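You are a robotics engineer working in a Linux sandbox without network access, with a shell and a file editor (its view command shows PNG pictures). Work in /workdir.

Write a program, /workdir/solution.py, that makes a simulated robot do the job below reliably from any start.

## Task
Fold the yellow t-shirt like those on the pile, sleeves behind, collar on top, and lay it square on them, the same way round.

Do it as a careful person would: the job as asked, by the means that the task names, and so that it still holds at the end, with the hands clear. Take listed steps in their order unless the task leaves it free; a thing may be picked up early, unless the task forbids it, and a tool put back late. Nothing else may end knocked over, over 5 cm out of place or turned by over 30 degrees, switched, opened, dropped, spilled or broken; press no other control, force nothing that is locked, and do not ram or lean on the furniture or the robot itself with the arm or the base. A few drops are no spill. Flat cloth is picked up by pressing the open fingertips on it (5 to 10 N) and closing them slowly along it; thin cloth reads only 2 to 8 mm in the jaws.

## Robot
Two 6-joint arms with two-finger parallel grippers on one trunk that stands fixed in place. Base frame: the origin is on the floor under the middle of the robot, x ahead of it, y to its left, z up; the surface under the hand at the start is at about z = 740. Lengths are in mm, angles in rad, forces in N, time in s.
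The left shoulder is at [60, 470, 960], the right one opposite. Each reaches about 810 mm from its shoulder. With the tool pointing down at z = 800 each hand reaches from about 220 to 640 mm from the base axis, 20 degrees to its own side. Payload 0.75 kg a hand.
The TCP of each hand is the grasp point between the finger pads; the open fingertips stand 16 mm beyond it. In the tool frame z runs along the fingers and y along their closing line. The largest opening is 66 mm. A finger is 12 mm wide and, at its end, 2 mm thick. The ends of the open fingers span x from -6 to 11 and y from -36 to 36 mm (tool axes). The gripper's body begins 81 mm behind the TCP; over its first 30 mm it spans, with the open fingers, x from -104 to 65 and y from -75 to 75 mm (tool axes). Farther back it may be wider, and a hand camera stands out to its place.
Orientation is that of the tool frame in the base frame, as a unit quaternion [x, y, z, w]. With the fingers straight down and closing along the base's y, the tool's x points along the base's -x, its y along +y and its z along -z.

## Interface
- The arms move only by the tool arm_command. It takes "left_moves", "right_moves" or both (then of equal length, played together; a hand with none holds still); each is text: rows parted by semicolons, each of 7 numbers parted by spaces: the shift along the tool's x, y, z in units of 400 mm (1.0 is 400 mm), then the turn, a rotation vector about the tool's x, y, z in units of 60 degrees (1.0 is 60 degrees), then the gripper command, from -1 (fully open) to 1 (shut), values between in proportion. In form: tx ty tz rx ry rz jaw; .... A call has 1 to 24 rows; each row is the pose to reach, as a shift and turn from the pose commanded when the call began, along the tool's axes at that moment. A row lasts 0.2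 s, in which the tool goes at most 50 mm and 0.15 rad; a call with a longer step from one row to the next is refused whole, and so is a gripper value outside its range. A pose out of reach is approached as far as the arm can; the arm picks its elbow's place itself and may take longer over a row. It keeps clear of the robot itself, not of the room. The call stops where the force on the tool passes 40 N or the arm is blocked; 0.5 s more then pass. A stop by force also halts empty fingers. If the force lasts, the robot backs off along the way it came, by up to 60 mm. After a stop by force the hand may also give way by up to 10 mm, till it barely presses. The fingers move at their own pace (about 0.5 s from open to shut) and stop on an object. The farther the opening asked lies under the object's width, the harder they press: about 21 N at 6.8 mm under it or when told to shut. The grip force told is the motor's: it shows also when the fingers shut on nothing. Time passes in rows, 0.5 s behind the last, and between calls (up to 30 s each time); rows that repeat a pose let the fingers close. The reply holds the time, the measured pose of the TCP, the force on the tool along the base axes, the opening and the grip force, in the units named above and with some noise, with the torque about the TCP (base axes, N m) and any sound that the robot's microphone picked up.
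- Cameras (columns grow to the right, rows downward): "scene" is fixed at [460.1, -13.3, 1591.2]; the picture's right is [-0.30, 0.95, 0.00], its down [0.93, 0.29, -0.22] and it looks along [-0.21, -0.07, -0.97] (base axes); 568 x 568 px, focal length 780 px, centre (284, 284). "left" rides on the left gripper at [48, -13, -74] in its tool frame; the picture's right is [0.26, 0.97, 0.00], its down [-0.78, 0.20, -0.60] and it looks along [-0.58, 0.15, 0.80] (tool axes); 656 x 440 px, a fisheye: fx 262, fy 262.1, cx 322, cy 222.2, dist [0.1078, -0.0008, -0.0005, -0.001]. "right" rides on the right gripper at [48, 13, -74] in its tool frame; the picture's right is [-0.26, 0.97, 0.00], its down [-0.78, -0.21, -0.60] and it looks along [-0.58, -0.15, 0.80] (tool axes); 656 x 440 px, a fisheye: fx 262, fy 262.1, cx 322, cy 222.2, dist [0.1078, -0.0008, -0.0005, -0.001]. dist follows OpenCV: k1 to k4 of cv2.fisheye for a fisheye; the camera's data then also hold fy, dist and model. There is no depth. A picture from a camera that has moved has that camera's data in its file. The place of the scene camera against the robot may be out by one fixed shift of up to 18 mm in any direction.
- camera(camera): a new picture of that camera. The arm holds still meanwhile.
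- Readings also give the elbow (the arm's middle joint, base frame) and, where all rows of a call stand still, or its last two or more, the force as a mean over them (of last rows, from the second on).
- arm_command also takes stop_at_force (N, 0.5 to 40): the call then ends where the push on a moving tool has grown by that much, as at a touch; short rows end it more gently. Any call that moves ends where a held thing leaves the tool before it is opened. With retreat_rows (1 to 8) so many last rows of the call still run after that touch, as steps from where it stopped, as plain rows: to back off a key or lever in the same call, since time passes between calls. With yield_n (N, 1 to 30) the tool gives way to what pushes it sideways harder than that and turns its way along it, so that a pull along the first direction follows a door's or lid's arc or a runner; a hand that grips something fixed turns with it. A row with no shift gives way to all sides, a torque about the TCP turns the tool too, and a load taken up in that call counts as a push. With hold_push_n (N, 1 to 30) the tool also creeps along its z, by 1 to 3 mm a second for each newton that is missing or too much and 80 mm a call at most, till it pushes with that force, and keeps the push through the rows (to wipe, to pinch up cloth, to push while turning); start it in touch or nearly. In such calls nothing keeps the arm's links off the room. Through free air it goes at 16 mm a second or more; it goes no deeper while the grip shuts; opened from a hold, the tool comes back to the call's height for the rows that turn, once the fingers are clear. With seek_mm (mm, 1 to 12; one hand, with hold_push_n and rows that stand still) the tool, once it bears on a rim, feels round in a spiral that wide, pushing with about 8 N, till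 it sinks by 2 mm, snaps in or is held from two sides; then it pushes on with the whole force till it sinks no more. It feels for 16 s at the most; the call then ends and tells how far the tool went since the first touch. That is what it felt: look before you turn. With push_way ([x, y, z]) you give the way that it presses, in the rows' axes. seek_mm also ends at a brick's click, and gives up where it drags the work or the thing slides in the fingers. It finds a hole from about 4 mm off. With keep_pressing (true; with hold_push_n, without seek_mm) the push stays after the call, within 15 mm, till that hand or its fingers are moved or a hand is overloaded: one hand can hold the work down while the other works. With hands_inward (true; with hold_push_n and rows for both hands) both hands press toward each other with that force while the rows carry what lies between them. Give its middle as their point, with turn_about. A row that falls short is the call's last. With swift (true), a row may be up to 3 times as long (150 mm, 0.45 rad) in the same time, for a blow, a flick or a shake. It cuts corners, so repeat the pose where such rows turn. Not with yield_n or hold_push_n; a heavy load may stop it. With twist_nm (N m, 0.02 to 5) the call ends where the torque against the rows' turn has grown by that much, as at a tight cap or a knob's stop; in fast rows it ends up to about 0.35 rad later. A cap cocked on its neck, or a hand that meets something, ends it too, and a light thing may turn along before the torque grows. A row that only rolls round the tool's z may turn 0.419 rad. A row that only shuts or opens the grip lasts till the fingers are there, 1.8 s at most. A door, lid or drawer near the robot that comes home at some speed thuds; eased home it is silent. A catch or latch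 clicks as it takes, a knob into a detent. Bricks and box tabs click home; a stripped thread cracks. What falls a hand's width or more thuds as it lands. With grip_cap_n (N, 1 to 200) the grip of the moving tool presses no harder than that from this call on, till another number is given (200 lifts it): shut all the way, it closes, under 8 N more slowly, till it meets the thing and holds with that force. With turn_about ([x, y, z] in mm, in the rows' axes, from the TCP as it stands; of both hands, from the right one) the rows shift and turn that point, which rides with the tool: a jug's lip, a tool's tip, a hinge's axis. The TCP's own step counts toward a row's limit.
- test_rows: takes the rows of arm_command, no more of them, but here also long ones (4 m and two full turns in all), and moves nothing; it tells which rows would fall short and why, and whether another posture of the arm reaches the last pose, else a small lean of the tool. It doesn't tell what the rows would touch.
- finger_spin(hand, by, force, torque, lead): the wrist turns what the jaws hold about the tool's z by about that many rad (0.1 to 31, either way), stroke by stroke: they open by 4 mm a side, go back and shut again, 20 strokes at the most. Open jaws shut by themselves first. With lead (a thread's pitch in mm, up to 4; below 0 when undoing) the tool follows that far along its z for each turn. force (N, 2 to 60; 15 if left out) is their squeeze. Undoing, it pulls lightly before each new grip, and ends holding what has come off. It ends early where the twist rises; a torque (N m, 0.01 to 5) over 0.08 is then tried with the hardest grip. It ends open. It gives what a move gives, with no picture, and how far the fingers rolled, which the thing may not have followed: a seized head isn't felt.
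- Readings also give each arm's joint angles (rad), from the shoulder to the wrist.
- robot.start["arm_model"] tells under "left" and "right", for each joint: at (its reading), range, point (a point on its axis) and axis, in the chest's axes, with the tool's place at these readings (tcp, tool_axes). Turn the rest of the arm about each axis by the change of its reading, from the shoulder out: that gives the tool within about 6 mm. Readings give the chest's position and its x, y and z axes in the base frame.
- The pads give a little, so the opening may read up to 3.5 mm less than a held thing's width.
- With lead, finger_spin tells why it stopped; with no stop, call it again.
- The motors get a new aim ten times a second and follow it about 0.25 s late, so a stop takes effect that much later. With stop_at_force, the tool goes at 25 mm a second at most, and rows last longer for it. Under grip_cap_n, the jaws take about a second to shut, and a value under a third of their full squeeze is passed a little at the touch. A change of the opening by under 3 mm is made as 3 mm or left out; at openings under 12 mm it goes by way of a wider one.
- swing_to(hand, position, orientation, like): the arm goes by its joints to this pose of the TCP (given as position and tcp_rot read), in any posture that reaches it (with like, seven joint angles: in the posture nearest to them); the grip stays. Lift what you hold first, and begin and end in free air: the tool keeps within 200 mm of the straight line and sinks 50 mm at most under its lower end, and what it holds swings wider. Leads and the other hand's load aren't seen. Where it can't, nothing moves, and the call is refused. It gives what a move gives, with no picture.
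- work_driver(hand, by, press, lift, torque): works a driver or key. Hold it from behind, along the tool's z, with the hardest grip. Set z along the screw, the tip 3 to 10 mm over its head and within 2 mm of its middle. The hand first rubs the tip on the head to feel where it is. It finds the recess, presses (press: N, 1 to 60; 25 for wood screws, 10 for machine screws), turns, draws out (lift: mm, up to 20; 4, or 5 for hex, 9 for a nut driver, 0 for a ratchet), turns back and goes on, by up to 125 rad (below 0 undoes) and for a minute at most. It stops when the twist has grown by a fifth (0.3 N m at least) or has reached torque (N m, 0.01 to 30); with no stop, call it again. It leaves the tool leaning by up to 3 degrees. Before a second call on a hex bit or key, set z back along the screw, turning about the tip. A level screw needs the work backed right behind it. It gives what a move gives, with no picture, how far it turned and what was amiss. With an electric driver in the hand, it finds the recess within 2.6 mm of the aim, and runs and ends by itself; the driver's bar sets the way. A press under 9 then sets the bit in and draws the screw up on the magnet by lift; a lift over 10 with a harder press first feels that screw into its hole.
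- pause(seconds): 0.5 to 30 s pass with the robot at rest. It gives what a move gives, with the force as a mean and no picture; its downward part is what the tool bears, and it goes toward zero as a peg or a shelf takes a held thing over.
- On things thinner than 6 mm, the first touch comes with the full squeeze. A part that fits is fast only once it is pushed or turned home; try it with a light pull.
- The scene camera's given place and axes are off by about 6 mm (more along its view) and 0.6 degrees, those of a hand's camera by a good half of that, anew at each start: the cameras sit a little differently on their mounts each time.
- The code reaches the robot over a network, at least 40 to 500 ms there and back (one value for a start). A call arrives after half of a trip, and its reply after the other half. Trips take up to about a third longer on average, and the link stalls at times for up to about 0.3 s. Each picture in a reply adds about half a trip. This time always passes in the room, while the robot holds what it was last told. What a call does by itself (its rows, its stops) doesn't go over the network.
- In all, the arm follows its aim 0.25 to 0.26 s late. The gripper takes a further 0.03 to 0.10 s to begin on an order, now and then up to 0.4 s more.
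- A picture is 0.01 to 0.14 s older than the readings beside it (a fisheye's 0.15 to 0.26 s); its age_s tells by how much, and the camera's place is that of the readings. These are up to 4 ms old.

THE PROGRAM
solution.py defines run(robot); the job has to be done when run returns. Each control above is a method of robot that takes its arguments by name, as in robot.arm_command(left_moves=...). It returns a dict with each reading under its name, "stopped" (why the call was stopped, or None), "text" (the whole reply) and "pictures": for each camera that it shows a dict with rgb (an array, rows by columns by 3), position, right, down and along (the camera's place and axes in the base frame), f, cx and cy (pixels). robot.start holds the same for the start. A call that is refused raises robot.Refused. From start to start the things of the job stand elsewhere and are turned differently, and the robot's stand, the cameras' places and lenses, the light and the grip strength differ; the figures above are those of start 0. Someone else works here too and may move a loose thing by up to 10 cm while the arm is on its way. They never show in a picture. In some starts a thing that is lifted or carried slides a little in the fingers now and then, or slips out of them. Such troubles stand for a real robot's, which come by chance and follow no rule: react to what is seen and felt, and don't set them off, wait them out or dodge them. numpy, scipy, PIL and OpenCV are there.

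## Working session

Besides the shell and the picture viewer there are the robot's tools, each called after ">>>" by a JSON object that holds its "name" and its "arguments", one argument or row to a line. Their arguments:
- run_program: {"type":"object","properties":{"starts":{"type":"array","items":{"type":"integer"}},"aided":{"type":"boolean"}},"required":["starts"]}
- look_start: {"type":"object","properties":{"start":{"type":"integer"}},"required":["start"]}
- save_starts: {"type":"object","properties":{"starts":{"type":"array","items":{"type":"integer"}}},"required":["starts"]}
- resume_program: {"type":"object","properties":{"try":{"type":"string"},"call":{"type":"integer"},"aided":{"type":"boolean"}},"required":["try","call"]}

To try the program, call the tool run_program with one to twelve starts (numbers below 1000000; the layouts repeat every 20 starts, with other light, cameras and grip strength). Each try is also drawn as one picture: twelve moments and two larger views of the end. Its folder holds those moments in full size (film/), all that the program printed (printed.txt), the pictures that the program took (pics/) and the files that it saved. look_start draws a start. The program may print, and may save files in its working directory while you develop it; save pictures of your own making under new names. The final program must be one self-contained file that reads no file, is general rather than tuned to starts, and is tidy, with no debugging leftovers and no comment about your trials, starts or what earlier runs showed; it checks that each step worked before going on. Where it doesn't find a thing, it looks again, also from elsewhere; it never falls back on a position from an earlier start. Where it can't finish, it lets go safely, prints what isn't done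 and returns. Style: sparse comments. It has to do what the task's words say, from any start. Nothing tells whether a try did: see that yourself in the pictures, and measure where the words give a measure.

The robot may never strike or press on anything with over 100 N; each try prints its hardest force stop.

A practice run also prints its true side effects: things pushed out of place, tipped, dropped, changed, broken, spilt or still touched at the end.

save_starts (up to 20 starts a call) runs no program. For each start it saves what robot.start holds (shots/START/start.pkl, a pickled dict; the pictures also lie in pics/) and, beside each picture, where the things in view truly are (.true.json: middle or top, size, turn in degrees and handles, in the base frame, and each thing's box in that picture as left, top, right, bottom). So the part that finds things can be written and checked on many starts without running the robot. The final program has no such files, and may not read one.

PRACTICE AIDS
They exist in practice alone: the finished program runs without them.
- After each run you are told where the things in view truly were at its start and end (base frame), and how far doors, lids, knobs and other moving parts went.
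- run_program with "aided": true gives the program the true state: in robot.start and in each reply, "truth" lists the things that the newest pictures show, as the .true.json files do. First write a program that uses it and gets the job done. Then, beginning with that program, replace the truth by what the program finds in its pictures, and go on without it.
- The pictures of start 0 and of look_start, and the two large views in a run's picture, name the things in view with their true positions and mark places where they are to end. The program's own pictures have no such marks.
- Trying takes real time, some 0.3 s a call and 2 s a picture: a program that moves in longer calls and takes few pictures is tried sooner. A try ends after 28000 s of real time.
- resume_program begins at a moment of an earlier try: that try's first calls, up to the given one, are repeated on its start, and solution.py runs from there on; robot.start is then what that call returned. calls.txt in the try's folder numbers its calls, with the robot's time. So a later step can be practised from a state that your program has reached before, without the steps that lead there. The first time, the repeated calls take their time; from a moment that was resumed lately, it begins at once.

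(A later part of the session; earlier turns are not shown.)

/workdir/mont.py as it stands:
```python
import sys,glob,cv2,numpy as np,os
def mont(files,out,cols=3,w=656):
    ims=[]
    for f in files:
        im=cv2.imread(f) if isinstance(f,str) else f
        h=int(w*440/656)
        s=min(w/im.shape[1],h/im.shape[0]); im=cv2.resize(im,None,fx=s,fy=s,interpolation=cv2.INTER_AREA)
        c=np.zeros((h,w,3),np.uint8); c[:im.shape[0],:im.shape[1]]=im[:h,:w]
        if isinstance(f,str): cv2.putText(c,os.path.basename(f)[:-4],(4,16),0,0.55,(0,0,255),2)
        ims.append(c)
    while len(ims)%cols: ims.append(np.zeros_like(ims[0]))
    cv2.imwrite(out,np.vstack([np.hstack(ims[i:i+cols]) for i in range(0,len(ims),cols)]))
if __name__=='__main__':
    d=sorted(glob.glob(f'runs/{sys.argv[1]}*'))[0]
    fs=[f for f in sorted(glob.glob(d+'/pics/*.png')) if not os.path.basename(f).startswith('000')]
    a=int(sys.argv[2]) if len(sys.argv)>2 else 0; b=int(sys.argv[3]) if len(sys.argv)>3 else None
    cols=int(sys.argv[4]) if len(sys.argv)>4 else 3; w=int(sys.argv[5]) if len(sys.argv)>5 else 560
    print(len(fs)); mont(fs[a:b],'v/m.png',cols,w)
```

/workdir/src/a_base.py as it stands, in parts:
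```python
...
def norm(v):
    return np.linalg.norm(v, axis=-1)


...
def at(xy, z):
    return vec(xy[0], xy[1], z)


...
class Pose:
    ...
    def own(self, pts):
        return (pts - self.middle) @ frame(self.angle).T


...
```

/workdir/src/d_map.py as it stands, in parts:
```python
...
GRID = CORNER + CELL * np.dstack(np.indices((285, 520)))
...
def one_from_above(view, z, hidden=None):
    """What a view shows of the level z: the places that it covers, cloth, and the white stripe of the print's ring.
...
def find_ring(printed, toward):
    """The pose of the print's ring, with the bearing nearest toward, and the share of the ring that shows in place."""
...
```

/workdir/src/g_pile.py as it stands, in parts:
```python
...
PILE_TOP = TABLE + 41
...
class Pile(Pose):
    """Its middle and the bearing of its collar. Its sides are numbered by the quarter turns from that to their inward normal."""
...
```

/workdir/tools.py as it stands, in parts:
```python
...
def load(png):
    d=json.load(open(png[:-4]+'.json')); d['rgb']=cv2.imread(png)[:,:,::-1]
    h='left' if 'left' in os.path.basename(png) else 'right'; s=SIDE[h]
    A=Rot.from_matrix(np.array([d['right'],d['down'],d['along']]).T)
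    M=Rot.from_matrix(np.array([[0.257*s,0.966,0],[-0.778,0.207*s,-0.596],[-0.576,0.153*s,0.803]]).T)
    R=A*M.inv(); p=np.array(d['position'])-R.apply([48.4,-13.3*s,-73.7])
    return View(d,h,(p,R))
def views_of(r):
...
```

View /workdir/v/m.png

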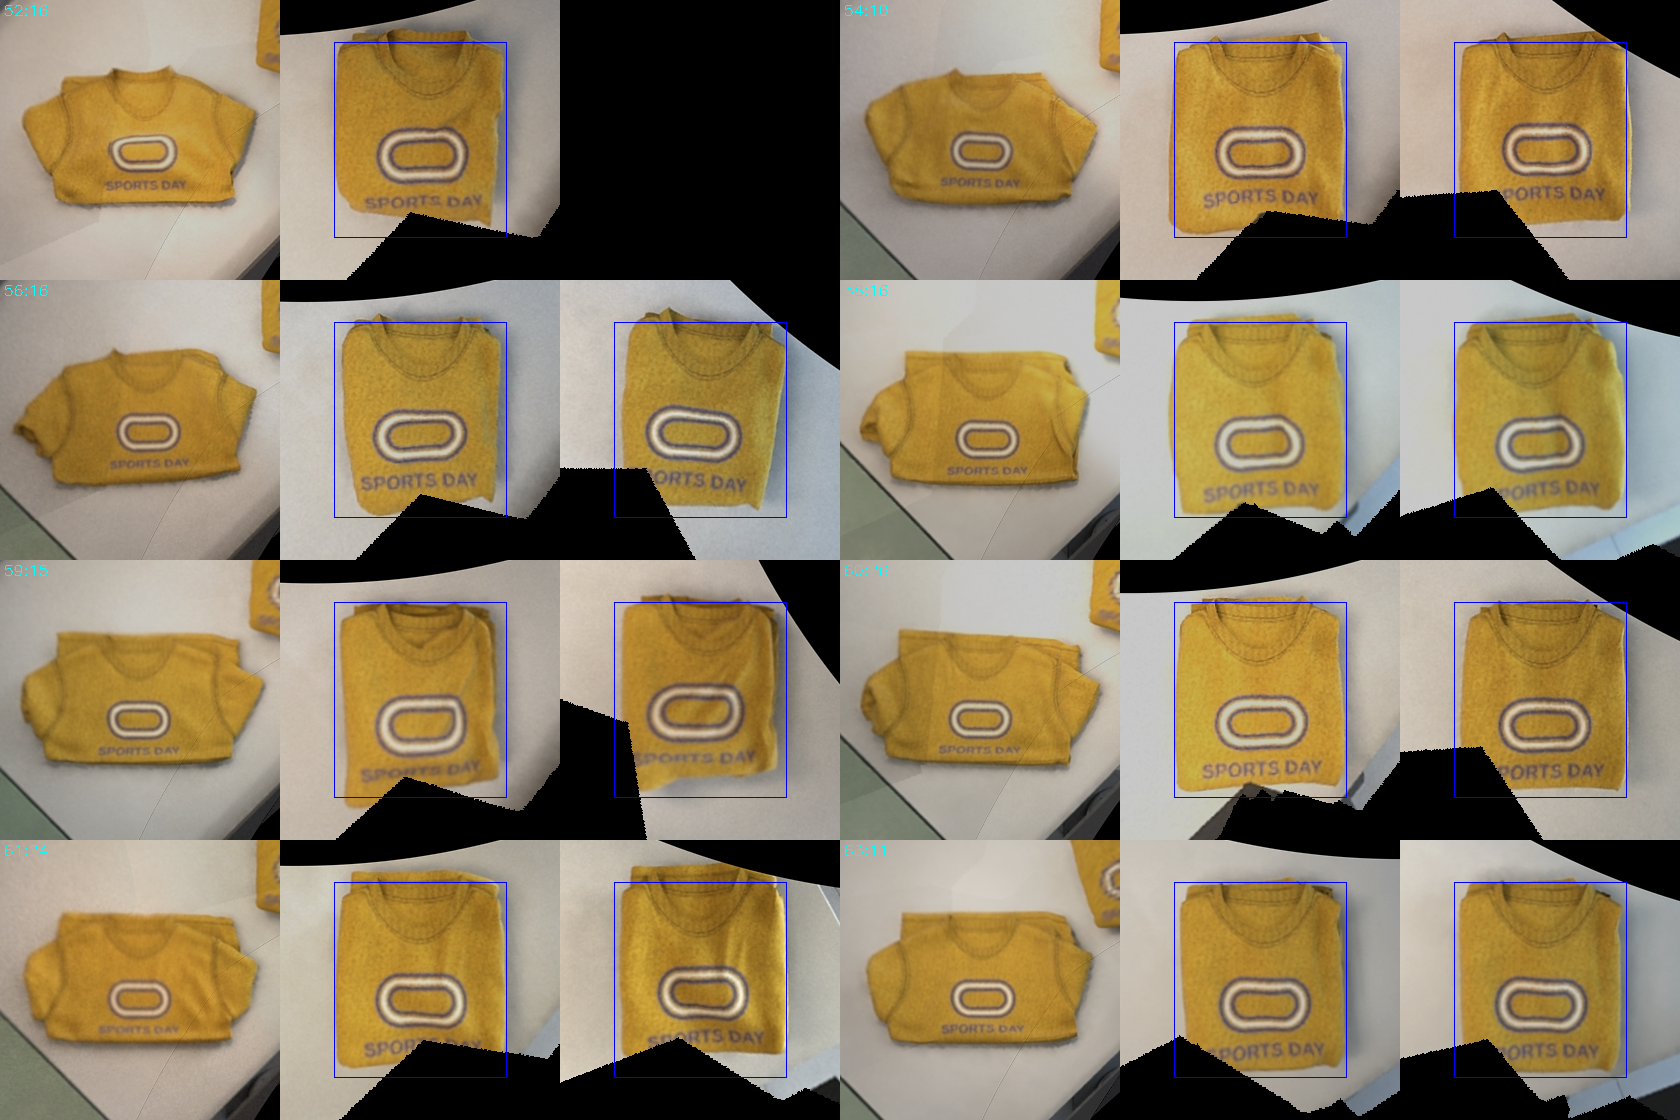

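```bash
cd /workdir && python hang.py 055 | cut -c1-130 | head -230
```

```text
055_start52
       lie [270.  -1. 153. 449. 148.] misfit 2.058 shows False up True
       2 l w4.3 HHSSN [247 419 424  45 236] behind 297 spot-> [153  13  18 268 148] n 1
       3 l w5.0 HHSSN [260  16 343 491 438] behind 342 spot-> [300 334 100  96 136] n 1
       4 l w2.6 HHSSN [429 521 390  90 125] behind 401 spot-> [ 62  20 206 405 420] n 2
    [150.5 1105s] laid 559 room [340.0, 380.
       lie [ 51.   9.  95. 635.  91.] misfit 0.133 shows False up False
       6 l w2.0 HHSSN [541 374  17 507 262] behind 447 spot-> [ 21 188 423  82 347] n 2
    [198.9 1474s] laid 549 room [340.0, 380.
       lie [ 40.  72.  99. 620.  71.] misfit 0.047 shows True up True
       8 r w3.0 HHSSN [392 562 519   8 274] behind 455 spot-> [261  19 145 432 319] n 2
    [254.1 1848s] laid 554 room [340.0, 380.
       lie [319.  73. 101. 627.  59.] misfit 0.067 shows True up True
    [292.4 2072s] laid 402 room [465.0, 445.
    [399.0 2519s] laid [[267.0, -168.0, 805.
    TROUBLE the shirt does not lie neatly on
       lie [  83.   14. -109.  315.   30.] misfit 1.196 shows False up False
      22 l w4.0 HHSSN [338 488 452  12 229] behind 356 spot-> [215  18  35 334 216] n 1
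      23 l w2.6 HHSSN [537 365  29 499 254] behind 409 spot-> [ 27 181 369  57 215] n 2
    [555.6 3231s] laid 566 room [340.0, 380.
       lie [ 44.  57. 106. 604. 124.] misfit 0.067 shows True up True
      25 r w3.0 HHSSN [395 550 531   7 280] behind 443 spot-> [210  25  70 422 303] n 2
    [606.6 3442s] laid 570 room [340.0, 380.
       lie [319.  58.  98. 627.  57.] misfit 0.076 shows True up True
    [646.0 3607s] laid 402 room [465.0, 445.
    TROUBLE the shirt is not halved evenly
       lie [ 367.   -6. -133.  385.  266.] misfit 0.146 shows True up True
      30 l w4.0 HHSSN [357 513 459  16 223] behind 334 spot-> [228  24  76 323 184] n 1
      31 l w3.3 HHSSN [295  10  74 506 303] behind 354 spot-> [122 330 324  14 186] n 1
      32 l w3.6 HHSSN [364 532 503  14 261] behind 430 spot-> [246   6  57 409 291] n 2
    [786.5 4188s] laid 561 room [340.0, 380.
    TROUBLE late
055_start53
       lie [270.  -1. 135. 542. 290.] misfit 2.066 shows False up True
       2 l w5.8 HHSSN [247 409 406  40 217] behind 312 spot-> [212  67  41 284 182] n 1
       3 l w4.2 HHSSN [292  59  50 468 281] behind 288 spot-> [213 277 263  24 144] n 1
       4 l w2.2 HHSSN [385 525 392  14 143] behind 433 spot-> [213  26 224 404 405] n 2
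    [160.8 1071s] laid 568 room [340.0, 380.
       lie [ 50.   9.  94. 636.  85.] misfit 0.065 shows False up False
       6 l w3.0 HHSSN [524 356   3 487 249] behind 385 spot-> [ 29 155 363  98 248] n 2
    [212.1 1502s] laid 547 room [340.0, 380.
       lie [ 42.  53.  98. 618.  64.] misfit 0.047 shows True up True
       8 r w2.6 HHSSN [382 538 502  14 268] behind 403 spot-> [224  40  99 385 256] n 2
    [266.9 1875s] laid 563 room [340.0, 380.
       lie [313.  83.  97. 645.  55.] misfit 0.110 shows True up True
    [306.4 2122s] laid 402 room [465.0, 445.
    TROUBLE the shirt is not halved evenly
       lie [  6.  -9. 225. 392. 275.] misfit 0.153 shows True up True
      13 l w3.0 HHSSN [364 525 492  17 260] behind 378 spot-> [132  20 112 352 177] n 2
    [409.1 2669s] laid 569 room [340.0, 380.
       lie [ 43.  59.  97. 632.  82.] misfit 0.046 shows False up False
      15 l w2.4 HHSSN [534 375  12 505 266] behind 399 spot-> [ 27 195 386  85 321] n 2
    [462.3 3018s] laid 558 room [340.0, 380.
       lie [ 45.  53.  98. 619.  71.] misfit 0.042 shows True up True
      17 r w2.9 HHSSN [379 535 505  14 270] behind 383 spot-> [117  61 125 373 236] n 2
    [516.8 3291s] laid 539 room [340.0, 380.
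       lie [313.  92. 102. 632.  98.] misfit 0.098 shows True up True
    [556.0 3444s] laid 402 room [465.0, 445.
    TROUBLE the shirt is not halved evenly
       lie [  -2.   22. -140.  391.  270.] misfit 0.204 shows True up True
      22 l w3.4 HHSSN [331 201 174 356 226] behind 206 spot-> [ 13  84 130 150  59] n 1
      23 l w2.2 HHSSN [ 10 324 568 384 495] behind 450 spot-> [424 210  27 223 149] n 2
    [672.9 3912s] laid 552 room [340.0, 380.
       lie [317.  55.  99. 607.  73.] misfit 0.073 shows False up False
      25 r w2.4 HHSSN [375 535 508   6 253] behind 410 spot-> [150  34 102 393 264] n 2
    [723.2 4131s] laid 562 room [340.0, 380.
    TROUBLE late
055_start54
       lie [270.  -1. 128. 517.  35.] misfit 2.364 shows False up True
       2 l w6.8 HHSSN [447 423 201 245  22] behind 208 spot-> [ 60  28 116 112 204] n 1
       3 l w3.5 HHSSN [262  17 367 497 454] behind 356 spot-> [251 342 250 142  67] n 2
    [132.1 944s] laid 550 room [340.0, 380.0
       lie [320.  59.  97. 627.  80.] misfit 0.076 shows True up True
    [172.6 1338s] laid 402 room [465.0, 445.
    [270.5 1820s] laid [[252.0, -178.0, 805.
055_start55
       lie [270.  -1. 133. 508.  12.] misfit 2.186 shows False up True
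       1 l w4.8 HHSSN [264 189 121 251  20] behind 240 spot-> [ 42  94 222 216 254] n 1
       2 l w2.3 HHSSN [135 209 472 422 522] behind 414 spot-> [381 343  79 183  13] n 2
    TROUBLE the fingers hold nothing
       lie [ 90.   1.  34. 506.  27.] misfit 2.332 shows False up False
       4 l w5.5 HHSSN [183  80 276 335 321] behind 236 spot-> [205 201 114 103  44] n 1
       5 l w3.1 HHSSN [441 478 269 182  29] behind 339 spot-> [ 17  10 223 188 292] n 1
       6 l w2.5 HHSSN [ 78 238 479 393 499] behind 394 spot-> [344 211  96 176  19] n 2
    TROUBLE stopped in row 1 (left hand): th
       lie [270.  -1.  68. 525.   3.] misfit 1.815 shows False up True
       8 l w5.2 HHSSN [440 342  76 313  99] behind 290 spot-> [ 21  86 242 164 286] n 1
       9 l w4.4 HHSSN [ 42 233 460 337 418] behind 304 spot-> [274 135  97  89  14] n 1
      10 l w2.9 HHSSN [489 454 166 267  14] behind 366 spot-> [ 20  14 358 297 346] n 2
    [346.0 2775s] laid 554 room [340.0, 380.
       lie [125.  -2. 101. 652.  84.] misfit 0.138 shows False up True
      12 l w2.3 HHSSN [137 178 436 418 437] behind 312 spot-> [208 203  19 140 118] n 1
      13 l w3.4 HHSSN [477 350  24 462 238] behind 329 spot-> [138 134 296  14 224] n 1
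      14 l w4.2 HHSSN [350 517 493  25 254] behind 336 spot-> [107  34 117 304 202] n 1
       lie [  90.    1. -108.  324.  378.] misfit 0.581 shows False up False
      16 l w5.7 HHSSN [339 498 459  36 210] behind 304 spot-> [141  23 142 272 219] n 1
      17 l w5.0 HHSSN [209  70 375 461 438] behind 288 spot-> [253 217 115 173  40] n 1
      18 l w4.2 HHSSN [420 428 264 213  52] behind 250 spot-> [102  82 250 188 233] n 1
       lie [ 90.   1.  80. 569. 414.] misfit 0.591 shows False up False
      20 l w6.7 HHSSN [124  95 408 399 402] behind 253 spot-> [182 206  38  67 147] n 1
      21 l w3.8 HHSSN [520 355  37 469 222] behind 397 spot-> [ 26 184 387  27 247] n 2
      22 l w4.2 HHSSN [ 66 348 495  23 245] behind 288 spot-> [231 129  23 261 173] n 1
       lie [270.  -0.  79. 511. 380.] misfit 0.649 shows False up True
      24 l w3.8 HHSSN [520 356  26 492 251] behind 379 spot-> [ 26  80 343  81 317] n 2
      25 l w2.1 HHSSN [ 28 298 546 404 524] behind 439 spot-> [425 284  74 174  31] n 2
    [691.1 4445s] laid 568 room [340.0, 380.
    TROUBLE late
055_start56
       lie [270.  -1. 130. 552.  86.] misfit 2.162 shows False up True
       1 l w6.8 HHSSN [253 418 416  28 230] behind 331 spot-> [190  21  30 302 218] n 1
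       2 l w4.0 HHSSN [305  20 357 514 463] behind 374 spot-> [279 360 105 213  29] n 2
    TROUBLE stopped in row 4 (left hand): th
       lie [269.   2.  90. 550. 311.] misfit 0.275 shows True up True
       4 l w2.8 HHSSN [373 540 504  21 262] behind 418 spot-> [118  35  77 387 238] n 2
    [177.2 1169s] laid 546 room [340.0, 380.
       lie [ 46.  91. 102. 641.  77.] misfit 0.101 shows False up False
       6 l w2.8 HHSSN [532 386  21 508 266] behind 432 spot-> [ 29 141 403  82 297] n 2
    [231.0 1566s] laid 560 room [340.0, 380.
       lie [ 43.  38. 102. 627.  88.] misfit 0.054 shows True up True
       8 r w2.8 HHSSN [377 523 514   6 281] behind 397 spot-> [150  21  66 377 272] n 2
    [288.4 1953s] laid 569 room [340.0, 380.
       lie [316.  62.  95. 629.  38.] misfit 0.107 shows True up True
    [332.1 2215s] laid 402 room [465.0, 445.
    [461.3 2689s] laid [[260.0, -175.0, 805.
055_start57
       lie [ 90.   1. 105. 602. -27.] misfit 2.082 shows False up False
       1 l w7.2 HHSSN [253 410 407  43 223] behind 317 spot-> [216  29  57 295 179] n 1
       2 l w3.6 HHSSN [300  45 338 503 461] behind 353 spot-> [178 343  79  98 110] n 1
       3 l w3.6 HHSSN [395 468 346 143 102] behind 294 spot-> [ 60  21 154 171 296] n 1
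       lie [  90.    1. -104.  335.  407.] misfit 0.585 shows False up False
       5 l w3.2 HHSSN [367 415 329 135 115] behind 255 spot-> [ 91  45 137 189 284] n 1
       6 l w3.6 HHSSN [134  68 384 417 447] behind 338 spot-> [271 294  48 101  45] n 1
       7 l w3.2 HHSSN [513 374  58 431 183] behind 381 spot-> [ 24 155 391 103 275] n 2
    [249.3 1824s] laid 570 room [340.0, 380.
       lie [135. -16. 100. 642. 109.] misfit 0.131 shows False up True
       9 l w2.8 HHSSN [387 547 515  13 268] behind 432 spot-> [205  29 166 407 344] n 2
    [304.1 2133s] laid 562 room [340.0, 380.
       lie [134. -33. 100. 626.  76.] misfit 0.085 shows False up True
      11 l w2.8 HHSSN [534 373  10 499 260] behind 450 spot-> [ 25 142 427 108 331] n 2
    [358.8 2425s] laid 572 room [340.0, 380.
       lie [ 42.  41. 103. 616.  96.] misfit 0.051 shows True up True
      13 r w3.2 HHSSN [376 522 507  14 268] behind 392 spot-> [106  21  76 372 235] n 2
    TROUBLE stopped in row 1 (left hand): th
       lie [  90.    1. -138.  353.  132.] misfit 2.199 shows False up False
      15 l w6.4 HHSSN [476 344  14 369 126] behind 361 spot-> [ 35 173 346  95 315] n 1
      16 l w2.4 HHSSN [ 17 322 547 386 501] behind 443 spot-> [424 183  32 214 126] n 2
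    [509.4 3258s] laid 561 room [340.0, 380.
       lie [321.  50.  99. 621.  65.] misfit 0.066 shows False up False
      18 r w1.6 HHSSN [380 542 510  11 253] behind 410 spot-> [131  26 152 402 329] n 2
    [562.4 3468s] laid 556 room [340.0, 380.
       lie [317.  43.  99. 627.  59.] misfit 0.054 shows True up True
    [604.1 3631s] laid 402 room [465.0, 445.
       lie [ 89. 127. -91. 284.  60.] misfit 0.052 shows True up True
    [648.0 3812s] laid 402 room [465.0, 445.
       lie [ 78.  48. -90. 298.  80.] misfit 0.088 shows True up True
      22 l w3.2 HHSSN [366 540 513  34 277] behind 398 spot-> [189  36  27 356 229] n 2
    [709.3 4075s] laid 560 room [340.0, 380.
    TROUBLE late
055_start58
       lie [270.  -0. 137. 533.  84.] misfit 2.256 shows False up False
       1 l w6.5 HHSSN [243 402 404   6 217] behind 336 spot-> [211  14  86 321 218] n 1
       2 l w4.4 HHSSN [276  11 350 507 440] behind 342 spot-> [174 334  84  19  48] n 1
       3 l w2.5 HHSSN [379 542 507  16 261] behind 424 spot-> [235  18  39 401 250] n 2
    [148.6 1097s] laid 561 room [340.0, 380.
       lie [ 41.  57. 100. 612.  78.] misfit 0.052 shows False up False
       5 l w2.7 HHSSN [539 377   7 513 261] behind 430 spot-> [ 14 160 418 146 313] n 2
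    [202.1 1509s] laid 556 room [340.0, 380.
       lie [ 43.  41. 101. 620.  86.] misfit 0.047 shows True up True
       7 r w2.9 HHSSN [384 547 522  18 281] behind 445 spot-> [216  18 130 432 349] n 2
    [255.3 1907s] laid 551 room [340.0, 380.
       lie [317.  67.  97. 627.  43.] misfit 0.067 shows True up True
    [298.2 2189s] laid 402 room [465.0, 445.
    [432.6 2751s] laid [[252.0, -182.0, 805.
055_start59
       lie [270.  -1. 140. 550.  78.] misfit 2.204 shows False up True
       1 l w5.5 HHSSN [460 444 219 266  13] behind 216 spot-> [  8  31 122 121 211] n 1
       2 l w2.9 HHSSN [270  31 374 507 453] behind 363 spot-> [265 360 253  14 229] n 1
       3 l w3.1 HHSSN [377 538 515  14 270] behind 422 spot-> [205  16 111 395 234] n 2
    [156.6 1129s] laid 550 room [340.0, 380.
       lie [ 42.  71.  99. 614.  76.] misfit 0.058 shows False up False
       5 l w3.4 HHSSN [556 388   9 517 264] behind 448 spot-> [ 24 233 432 183 287] n 2
    [212.1 1508s] laid 575 room [340.0, 380.
       lie [ 44.  44. 100. 616.  94.] misfit 0.051 shows True up True
       7 r w3.1 HHSSN [395 555 514  15 282] behind 447 spot-> [253  30 160 426 341] n 2
    [269.2 1878s] laid 550 room [340.0, 380.
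       lie [318.  73. 100. 630.  57.] misfit 0.066 shows True up True
    [312.5 2130s] laid 402 room [465.0, 445.
    [449.9 2727s] laid [[267.0, -175.0, 805.
055_start60
       lie [270.  -1. 137. 571.  61.] misfit 2.209 shows False up True
       1 l w5.3 HHSSN [242 402 394  19 207] behind 334 spot-> [220  13  51 319 237] n 1
       2 l w2.7 HHSSN [291  21 370 516 478] behind 393 spot-> [279 366  97 126  13] n 2
    [111.3 814s] laid 543 room [340.0, 380.0
       lie [245.  37.  96. 640.  55.] misfit 0.078 shows False up True
    [154.2 1114s] laid 402 room [465.0, 445.
       lie [ 90. 155. -89. 277.  67.] misfit 0.041 shows False up False
       5 l w3.2 HHSSN [413 514 374  75 112] behind 322 spot-> [ 68  19  62 279 274] n 1
       6 l w2.7 HHSSN [291  15 367 529 489] behind 375 spot-> [200 359 131 118  65] n 2
    [233.4 1710s] laid 562 room [340.0, 380.
       lie [244.  39.  99. 632.  58.] misfit 0.070 shows False up False
       8 r w2.7 HHSSN [367 528 509  11 260] behind 427 spot-> [217  20 141 414 338] n 2
    [284.1 2057s] laid 566 room [340.0, 380.
       lie [321.  71. 102. 618.  68.] misfit 0.051 shows True up True
    [322.7 2305s] laid 402 room [465.0, 445.
       lie [ 85. 141. -90. 274.  70.] misfit 0.090 shows True up True
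    [371.0 2552s] laid 402 room [465.0, 445.
       lie [ 69.  87. -93. 281.  96.] misfit 0.086 shows True up True
      12 l w3.2 HHSSN [364 543 489  19 260] behind 368 spot-> [136  87  23 336 222] n 2
    [430.8 2923s] laid 555 room [340.0, 380.
       lie [180. 113.  96. 636.  68.] misfit 0.075 shows True up True
      14 l w3.4 HHSSN [342 514 471  13 240] behind 430 spot-> [162  29 158 422 283] n 2
    [483.8 3175s] laid 562 room [340.0, 380.
       lie [ 46.  36.  99. 622.  92.] misfit 0.080 shows False up False
      16 l w2.6 HHSSN [543 372   9 507 264] behind 427 spot-> [ 25 108 410 139 330] n 2
    [534.1 3410s] laid 558 room [340.0, 380.
       lie [ 43.  58.  98. 620.  85.] misfit 0.036 shows True up True
      18 r w4.2 HHSSN [397 562 521   9 280] behind 476 spot-> [266  27 126 453 345] n 2
    [584.8 3635s] laid 575 room [340.0, 380.
       lie [318.  67.  97. 626.  70.] misfit 0.060 shows True up True
    [624.0 3845s] laid 402 room [465.0, 445.
    [729.5 4188s] laid [[258.0, -183.0, 805.
055_start61
       lie [ 90.   1. 135. 524.  91.] misfit 2.189 shows False up False
       1 l w4.4 HHSSN [245 425 418  38 226] behind 304 spot-> [168  21  95 298 161] n 1
       2 l w3.1 HHSSN [243  41 380 484 452] behind 335 spot-> [268 316 177  52 118] n 1
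       3 l w4.7 HHSSN [385 506 407  61 155] behind 308 spot-> [ 60  26  65 276 268] n 1
       lie [  90.    0. -102.  347.  403.] misfit 0.507 shows False up False
       5 l w4.9 HHSSN [374 485 386  68 137] behind 349 spot-> [ 94  70 163 359 344] n 1
       6 l w4.9 HHSSN [185  70 390 446 441] behind 324 spot-> [255 269  54 104  27] n 1
       7 l w3.1 HHSSN [501 456 204 292  19] behind 278 spot-> [ 27  55 169  85 249] n 1
```

```bash
cd /workdir && for d in runs/053_* runs/054_* runs/055_*; do awk -v d=$d '/half\?/{f=1} f&&/\] (down|pinched|hang) /{print substr(d,6), $0} /\] hang |TROUBLE/{f=0}' $d/log.txt; done | sed 's/_start/./; s/\[[0-9.]* [0-9]*s\]//; s/hang \[\[.*\]\]/hang/' | cut -c1-150
```

```text
053.42  down | l [326 193 742] d[ 4 -4 10] F[-5  6 14] w49.9 | r [428  66 752] d[ 6  8 28] F[ 7  7 17] w49.5
053.42  pinched | l [328 192 742] d[ 6 -5  8] F[ 1 -1  9] w5.4 | r [428  66 748] d[ 6  8 20] F[-9 -9  9] w6.5
053.42  hang | l [ 287 -150 1148] d[-1  1  3] F[-1  6 -3] w5.0 | r [ 435 -245 1134] d[  5   1 -12] F[6 3 1] w4.0
053.43  down | l [340 199 744] d[ 4 -5 12] F[-6  4 17] w50.0 | r [447  83 757] d[ 6 13 34] F[ 8  7 18] w49.4
053.43  pinched | l [343 198 744] d[ 7 -5  8] F[ 2 -2  8] w4.4 | r [446  78 749] d[ 4  9 20] F[-6 -6 10] w3.8
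053.43  hang | l [ 293 -135 1144] d[ 3  1 -1] F[-3 13 -7] w4.2 | r [ 423 -241 1139] d[ 4  2 -7] F[13  7  8] w3.1
053.44  down | l [326 174 746] d[ 4 -6 14] F[-6  7 20] w49.4 | r [446  65 754] d[ 8 10 30] F[10  9 16] w49.8
053.44  pinched | l [326 172 745] d[ 4 -7  8] F[ 0 -1  9] w3.8 | r [445  63 747] d[ 6  8 19] F[ 1  2 10] w7.0
053.44  hang | l [ 277 -154 1141] d[ 0 -2 -4] F[0 3 0] w3.8 | r [ 385 -288 1141] d[ 3 -2 -5] F[11  4  7] w4.1
053.46  down | l [325 192 744] d[ 2 -5 12] F[-5  6 16] w49.6 | r [431  68 754] d[ 7 11 31] F[ 8  8 18] w49.6
053.46  pinched | l [330 192 744] d[ 6 -5  9] F[ 0  2 13] w4.2 | r [429  65 750] d[ 5  8 20] F[ 0  0 10] w5.6
053.46  hang | l [ 284 -152 1146] d[0 3 1] F[-3 13 -6] w3.4 | r [ 432 -244 1136] d[  5   2 -10] F[15  6  8] w3.9
053.48  down | l [325 200 746] d[ 7 -4 13] F[-8  7 19] w50.1 | r [422  72 751] d[ 5  8 27] F[ 9 10 15] w50.1
053.48  pinched | l [328 200 746] d[ 8 -4  8] F[ 1  1 10] w6.7 | r [422  71 747] d[ 5  8 22] F[-8 -8 10] w8.2
053.48  hang | l [ 270 -165 1143] d[-3  3 -2] F[-3 13 -6] w6.2 | r [ 391 -292 1139] d[ 2 -1 -7] F[11  5  7] w5.4
053.50  down | l [327 196 743] d[ 7  3 11] F[-4  5  6] w49.8 | r [431  60 753] d[10  5 29] F[ 7  6 20] w49.6
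053.50  pinched | l [335 192 742] d[15 -2 14] F[ 2 -2 11] w6.5 | r [429  58 748] d[ 8  3 18] F[-7 -6 11] w3.4
053.50  hang | l [ 295 -152 1148] d[0 4 3] F[ 0  6 -2] w4.2 | r [ 440 -251 1136] d[  2   0 -10] F[ 2  2 -1] w3.1
055.52  down | l [339 194 744] d[ 7 -3 12] F[-7  7 16] w50.2 | r [454  80 759] d[ 7 11 36] F[ 7  6 18] w49.5
055.52  pinched | l [343 195 744] d[10 -1 10] F[ 2  1 14] w2.6 | r [451  76 750] d[ 4  6 21] F[-10 -10  10] w4.0
055.52  down | l [343 195 744] d[10 -1 10] F[ 2  2 11] w2.6 | r [454  80 758] d[ 8 11 35] F[ 9  7 18] w48.8
055.52  pinched | l [343 195 744] d[10 -1 10] F[ 2  2 12] w2.6 | r [452  78 750] d[ 6  9 25] F[-5 -3 13] w6.9
055.52  hang | l [ 296 -146 1142] d[ 0  1 -4] F[-2  8 -4] w2.6 | r [ 401 -285 1140] d[ 4  0 -7] F[11  4  7] w3.6
055.54  down | l [322 193 744] d[ 5 -5 12] F[-6  7 17] w49.7 | r [435  79 755] d[ 6 10 31] F[ 5  5 18] w49.1
055.54  pinched | l [324 192 744] d[ 7 -6  9] F[ 1  0 12] w3.7 | r [436  76 749] d[ 5  6 20] F[-7 -6 10] w7.0
055.54  hang | l [ 282 -154 1147] d[1 3 2] F[1 1 0] w3.3 | r [ 387 -289 1139] d[ 2  4 -7] F[9 6 6] w4.2
055.56  down | l [323 182 745] d[ 4 -4  8] F[-2  2 11] w50.0 | r [447  74 760] d[ 8  8 31] F[ -9 -10  17] w49.2
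055.56  pinched | l [325 181 745] d[ 7 -5  9] F[ 1  0 14] w4.0 | r [445  73 752] d[ 5  6 18] F[-7 -8  9] w6.8
055.56  hang | l [ 287 -148 1143] d[-1  4 -1] F[-3  9 -3] w3.6 | r [ 400 -280 1142] d[ 0  2 -4] F[12  5  6] w3.6
055.58  down | l [318 184 743] d[ 2 -3 11] F[-4  5 14] w50.0 | r [439  72 754] d[ 7 11 32] F[ 9  9 18] w49.6
055.58  pinched | l [321 181 744] d[ 5 -7 10] F[-1  1 12] w3.6 | r [438  69 749] d[ 6  7 20] F[-8 -8 10] w7.3
055.58  hang | l [ 279 -155 1146] d[0 3 0] F[-3 13 -6] w3.1 | r [ 400 -277 1139] d[ 3  4 -6] F[13  5  8] w4.2
055.59  down | l [332 188 745] d[ 4 -5 12] F[-6  7 17] w49.9 | r [452  80 758] d[ 8 12 35] F[ 8  6 20] w49.4
055.59  pinched | l [334 187 745] d[ 5 -6 10] F[-1  1 11] w4.4 | r [449  76 748] d[ 4  8 19] F[-7 -5  9] w0.0
055.59  down | l [333 187 745] d[ 5 -6 10] F[0 2 8] w4.4 | r [452  80 757] d[ 8 12 35] F[ 7  6 19] w49.1
055.59  pinched | l [333 187 745] d[ 5 -6 10] F[ 0  1 10] w4.4 | r [450  77 749] d[ 6  9 24] F[-8 -8 11] w3.4
055.59  hang | l [ 295 -150 1150] d[0 3 5] F[ 1 -2  3] w3.9 | r [ 411 -279 1137] d[ 5  1 -8] F[9 4 4] w2.6
055.60  down | l [319 187 745] d[ 3 -5 13] F[-6  8 16] w49.6 | r [432  76 754] d[ 4 13 30] F[ 8  8 17] w49.8
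055.60  pinched | l [320 186 745] d[ 4 -6 10] F[0 0 9] w6.1 | r [432  75 749] d[ 3 11 21] F[3 5 8] w6.6
055.60  hang | l [ 285 -161 1150] d[-2  0  5] F[ 2 -1  2] w4.4 | r [ 397 -286 1142] d[ 4  3 -4] F[10  5  7] w3.2
055.61  down | l [325 190 744] d[ 3 -3 12] F[-5  5 14] w49.7 | r [444  75 757] d[ 8  8 34] F[ 6  6 17] w49.4
055.61  pinched | l [330 187 745] d[ 7 -6 12] F[ 1  2 10] w6.0 | r [442  74 750] d[ 5  6 22] F[-3 -3 10] w6.5
055.61  hang | l [ 288 -154 1151] d[0 6 6] F[ 0  4 -1] w4.2 | r [ 401 -288 1142] d[ 4  1 -3] F[10  4  7] w4.7
055.63  down | l [332 193 744] d[ 6 -4 12] F[-5  6 18] w49.9 | r [449  86 758] d[ 7 13 35] F[ 7  8 16] w49.0
055.63  pinched | l [333 192 744] d[ 6 -5  8] F[ 1  0 10] w5.1 | r [448  84 749] d[ 6 10 23] F[ 3  4 11] w7.1
055.63  hang | l [ 309 -146 1142] d[ 0  3 -2] F[-2 10 -5] w3.9 | r [ 452 -236 1137] d[ 2  3 -9] F[-1  1 -4] w3.5
```

```bash
cd /workdir && grep -h "^edges" runs/055_*/log.txt runs/053_*/log.txt | cut -c1-60; cat > h4.py <<'EOF'
import sys
from tools import *
import recs
def ring_height(views,pile,z=PILE_TOP+32):
    rows,rhs,out=[],[],[]
    for v in views:
        shown,cloth,stripe=one_from_above(v,z)
        ring,share=find_ring(stripe&(norm(GRID-pile.middle)<130),pile.angle)
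        out.append(round(share,2))
        if share>0.8:
            slope=(ring.middle-v.at[:2])/(z-v.at[2])
            rows+= [[1,0,-slope[0]],[0,1,-slope[1]]]; rhs+=list(ring.middle)
    if len(rows)<4: return None,out
    x,res=np.linalg.lstsq(np.array(rows),np.array(rhs),rcond=None)[:2]
    return (round(z+x[2]),np.sqrt(res).round(1)),out
for run in sys.argv[1:]:
  for d in sorted(glob.glob(f'runs/{run}_*')):
    for k,r in enumerate(recs.load(d)):
        if r['tag']!='packet': continue
        V=views_of(r); pile=Pile(*r['pile'])
        t=[t for t in r['truth'] if t['name']=='yellow t-shirt']
        print(d[5:],k,ring_height(V,pile),t and t[0]['top_z'],t and pile.own(np.array(t[0]['own_corners'])[:2,:2]).round().tolist())
EOF
python h4.py 053 055
```

```text
edges [ 189.  844.  565. -571.] [0.03 0.1 ] 84
edges [ 213.  850.  612. -520.] [0.03 0.07] 82
edges [ 176.  844.  462. -668.] [0.03 0.1 ] 70
edges [ 204.  841.  463. -672.] [0.03 0.06] 80
edges [ 175.  848.  467. -808.] [0.03 0.11] 66
edges [ 199.  897.  415. -721.] [0.02 0.06] 80
edges [ 193.  885.  415. -817.] [0.03 0.08] 60
edges [ 177.  849.  463. -675.] [0.02 0.07] 80
edges [ 197.  890.  413. -722.] [0.02 0.07] 74
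edges [ 192.  888.  411. -721.] [0.03 0.07] 76
edges [ 169.  842.  464. -670.] [0.02 0.05] 78
edges [ 200.  896.  517. -788.] [0.02 0.06] 56
edges [ 196.  889.  414. -710.] [0.02 0.04] 58
edges [ 195.  891.  410. -725.] [0.03 0.14] 80
edges [ 205.  845.  464. -672.] [0.03 0.07] 70
edges [ 201.  897.  519. -623.] [0.02 0.07] 78
edges [ 246.  946.  564. -572.] [0.03 0.07] 64
edges [ 197.  895.  515. -620.] [0.03 0.08] 70
edges [ 200.  895.  514. -500.] [0.03 0.07] 60
edges [ 182.  849.  413. -721.] [0.02 0.04] 76
edges [ 246.  942.  566. -569.] [0.02 0.1 ] 70
edges [ 196.  892.  561. -568.] [0.03 0.12] 80
edges [ 177.  851.  464. -670.] [0.03 0.11] 82
edges [ 194.  891.  511. -500.] [0.02 0.09] 56
053_start42 13 ((805, array([1.2])), [1.0, 1.0, 0.57, 0.92, 1.0]) 821.0 [[65.0, -30.0], [122.0, -58.0]]
053_start43 16 ((805, array([3.2])), [1.0, 1.0, 0.75, 1.0, 1.0]) 817.0 [[96.0, 17.0], [118.0, -30.0]]
053_start43 19 ((802, array([0.9])), [0.72, 1.0, 0.0, 1.0, 1.0]) 815.0 [[102.0, 14.0], [122.0, -33.0]]
053_start44 17 ((811, array([4.6])), [1.0, 1.0, 0.6, 1.0, 1.0]) 822.0 [[101.0, -30.0], [85.0, -45.0]]
053_start44 20 ((807, array([2.])), [0.0, 0.85, 0.0, 1.0, 1.0]) 822.0 [[107.0, -23.0], [90.0, -38.0]]
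053_start46 13 ((825, array([2.5])), [0.95, 1.0, 0.63, 1.0, 1.0]) 832.0 [[92.0, -29.0], [62.0, -31.0]]
053_start46 17 ((820, array([2.6])), [0.0, 1.0, 0.0, 1.0, 1.0]) 831.0 [[95.0, -22.0], [65.0, -24.0]]
053_start48 14 ((802, array([3.4])), [0.77, 1.0, 0.0, 1.0, 1.0]) 827.0 [[64.0, -24.0], [69.0, -67.0]]
053_start48 17 ((803, array([1.5])), [0.53, 0.0, 0.0, 1.0, 1.0]) 826.0 [[70.0, -20.0], [75.0, -63.0]]
053_start50 17 ((825, array([3.2])), [0.5, 1.0, 0.0, 1.0, 1.0]) 834.0 [[-43.0, -67.0], [-95.0, 42.0]]
055_start52 17 ((810, array([0.8])), [1.0, 1.0, 0.52, 1.0, 1.0]) 824.0 [[105.0, -2.0], [97.0, -45.0]]
055_start54 11 ((807, array([3.8])), [0.95, 0.88, 0.0, 1.0, 1.0]) 819.0 [[80.0, 13.0], [86.0, -71.0]]
055_start54 14 ((803, array([1.2])), [0.55, 0.0, 0.0, 1.0, 1.0]) 820.0 [[87.0, 9.0], [92.0, -76.0]]
055_start56 17 ((815, array([5.2])), [1.0, 0.9, 0.0, 1.0, 1.0]) 819.0 [[107.0, -15.0], [104.0, -24.0]]
055_start56 20 ((814, array([1.])), [0.0, 0.0, 0.0, 1.0, 1.0]) 819.0 [[100.0, -24.0], [98.0, -29.0]]
055_start58 17 ((802, array([5.9])), [0.98, 0.98, 0.0, 1.0, 1.0]) 827.0 [[115.0, 32.0], [92.0, -18.0]]
055_start58 20 ((797, array([2.1])), [0.0, 1.0, 0.0, 1.0, 1.0]) 825.0 [[120.0, 35.0], [99.0, -14.0]]
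055_start59 16 ((824, array([2.8])), [0.0, 1.0, 0.0, 1.0, 1.0]) 841.0 [[-13.0, -52.0], [-55.0, 16.0]]
055_start59 19 (None, [0.0, 0.0, 0.0, 0.8, 1.0]) 841.0 [[3.0, -43.0], [-37.0, 28.0]]
055_start60 27 ((803, array([4.3])), [1.0, 1.0, 0.0, 1.0, 1.0]) 819.0 [[111.0, 36.0], [90.0, 2.0]]
055_start60 30 ((799, array([2.7])), [0.0, 0.45, 0.0, 1.0, 1.0]) 819.0 [[111.0, 31.0], [89.0, -0.0]]
055_start61 25 ((804, array([3.3])), [1.0, 0.8, 0.5, 1.0, 1.0]) 820.0 [[124.0, 24.0], [121.0, -35.0]]
055_start61 29 ((797, array([3.2])), [0.0, 0.78, 0.0, 1.0, 1.0]) 819.0 [[134.0, 26.0], [131.0, -33.0]]
055_start63 12 ((808, array([4.4])), [1.0, 1.0, 0.77, 1.0, 1.0]) 826.0 [[108.0, 31.0], [86.0, 12.0]]
055_start63 14 ((809, array([1.5])), [0.0, 1.0, 0.0, 1.0, 1.0]) 829.0 [[111.0, 29.0], [90.0, 11.0]]
```

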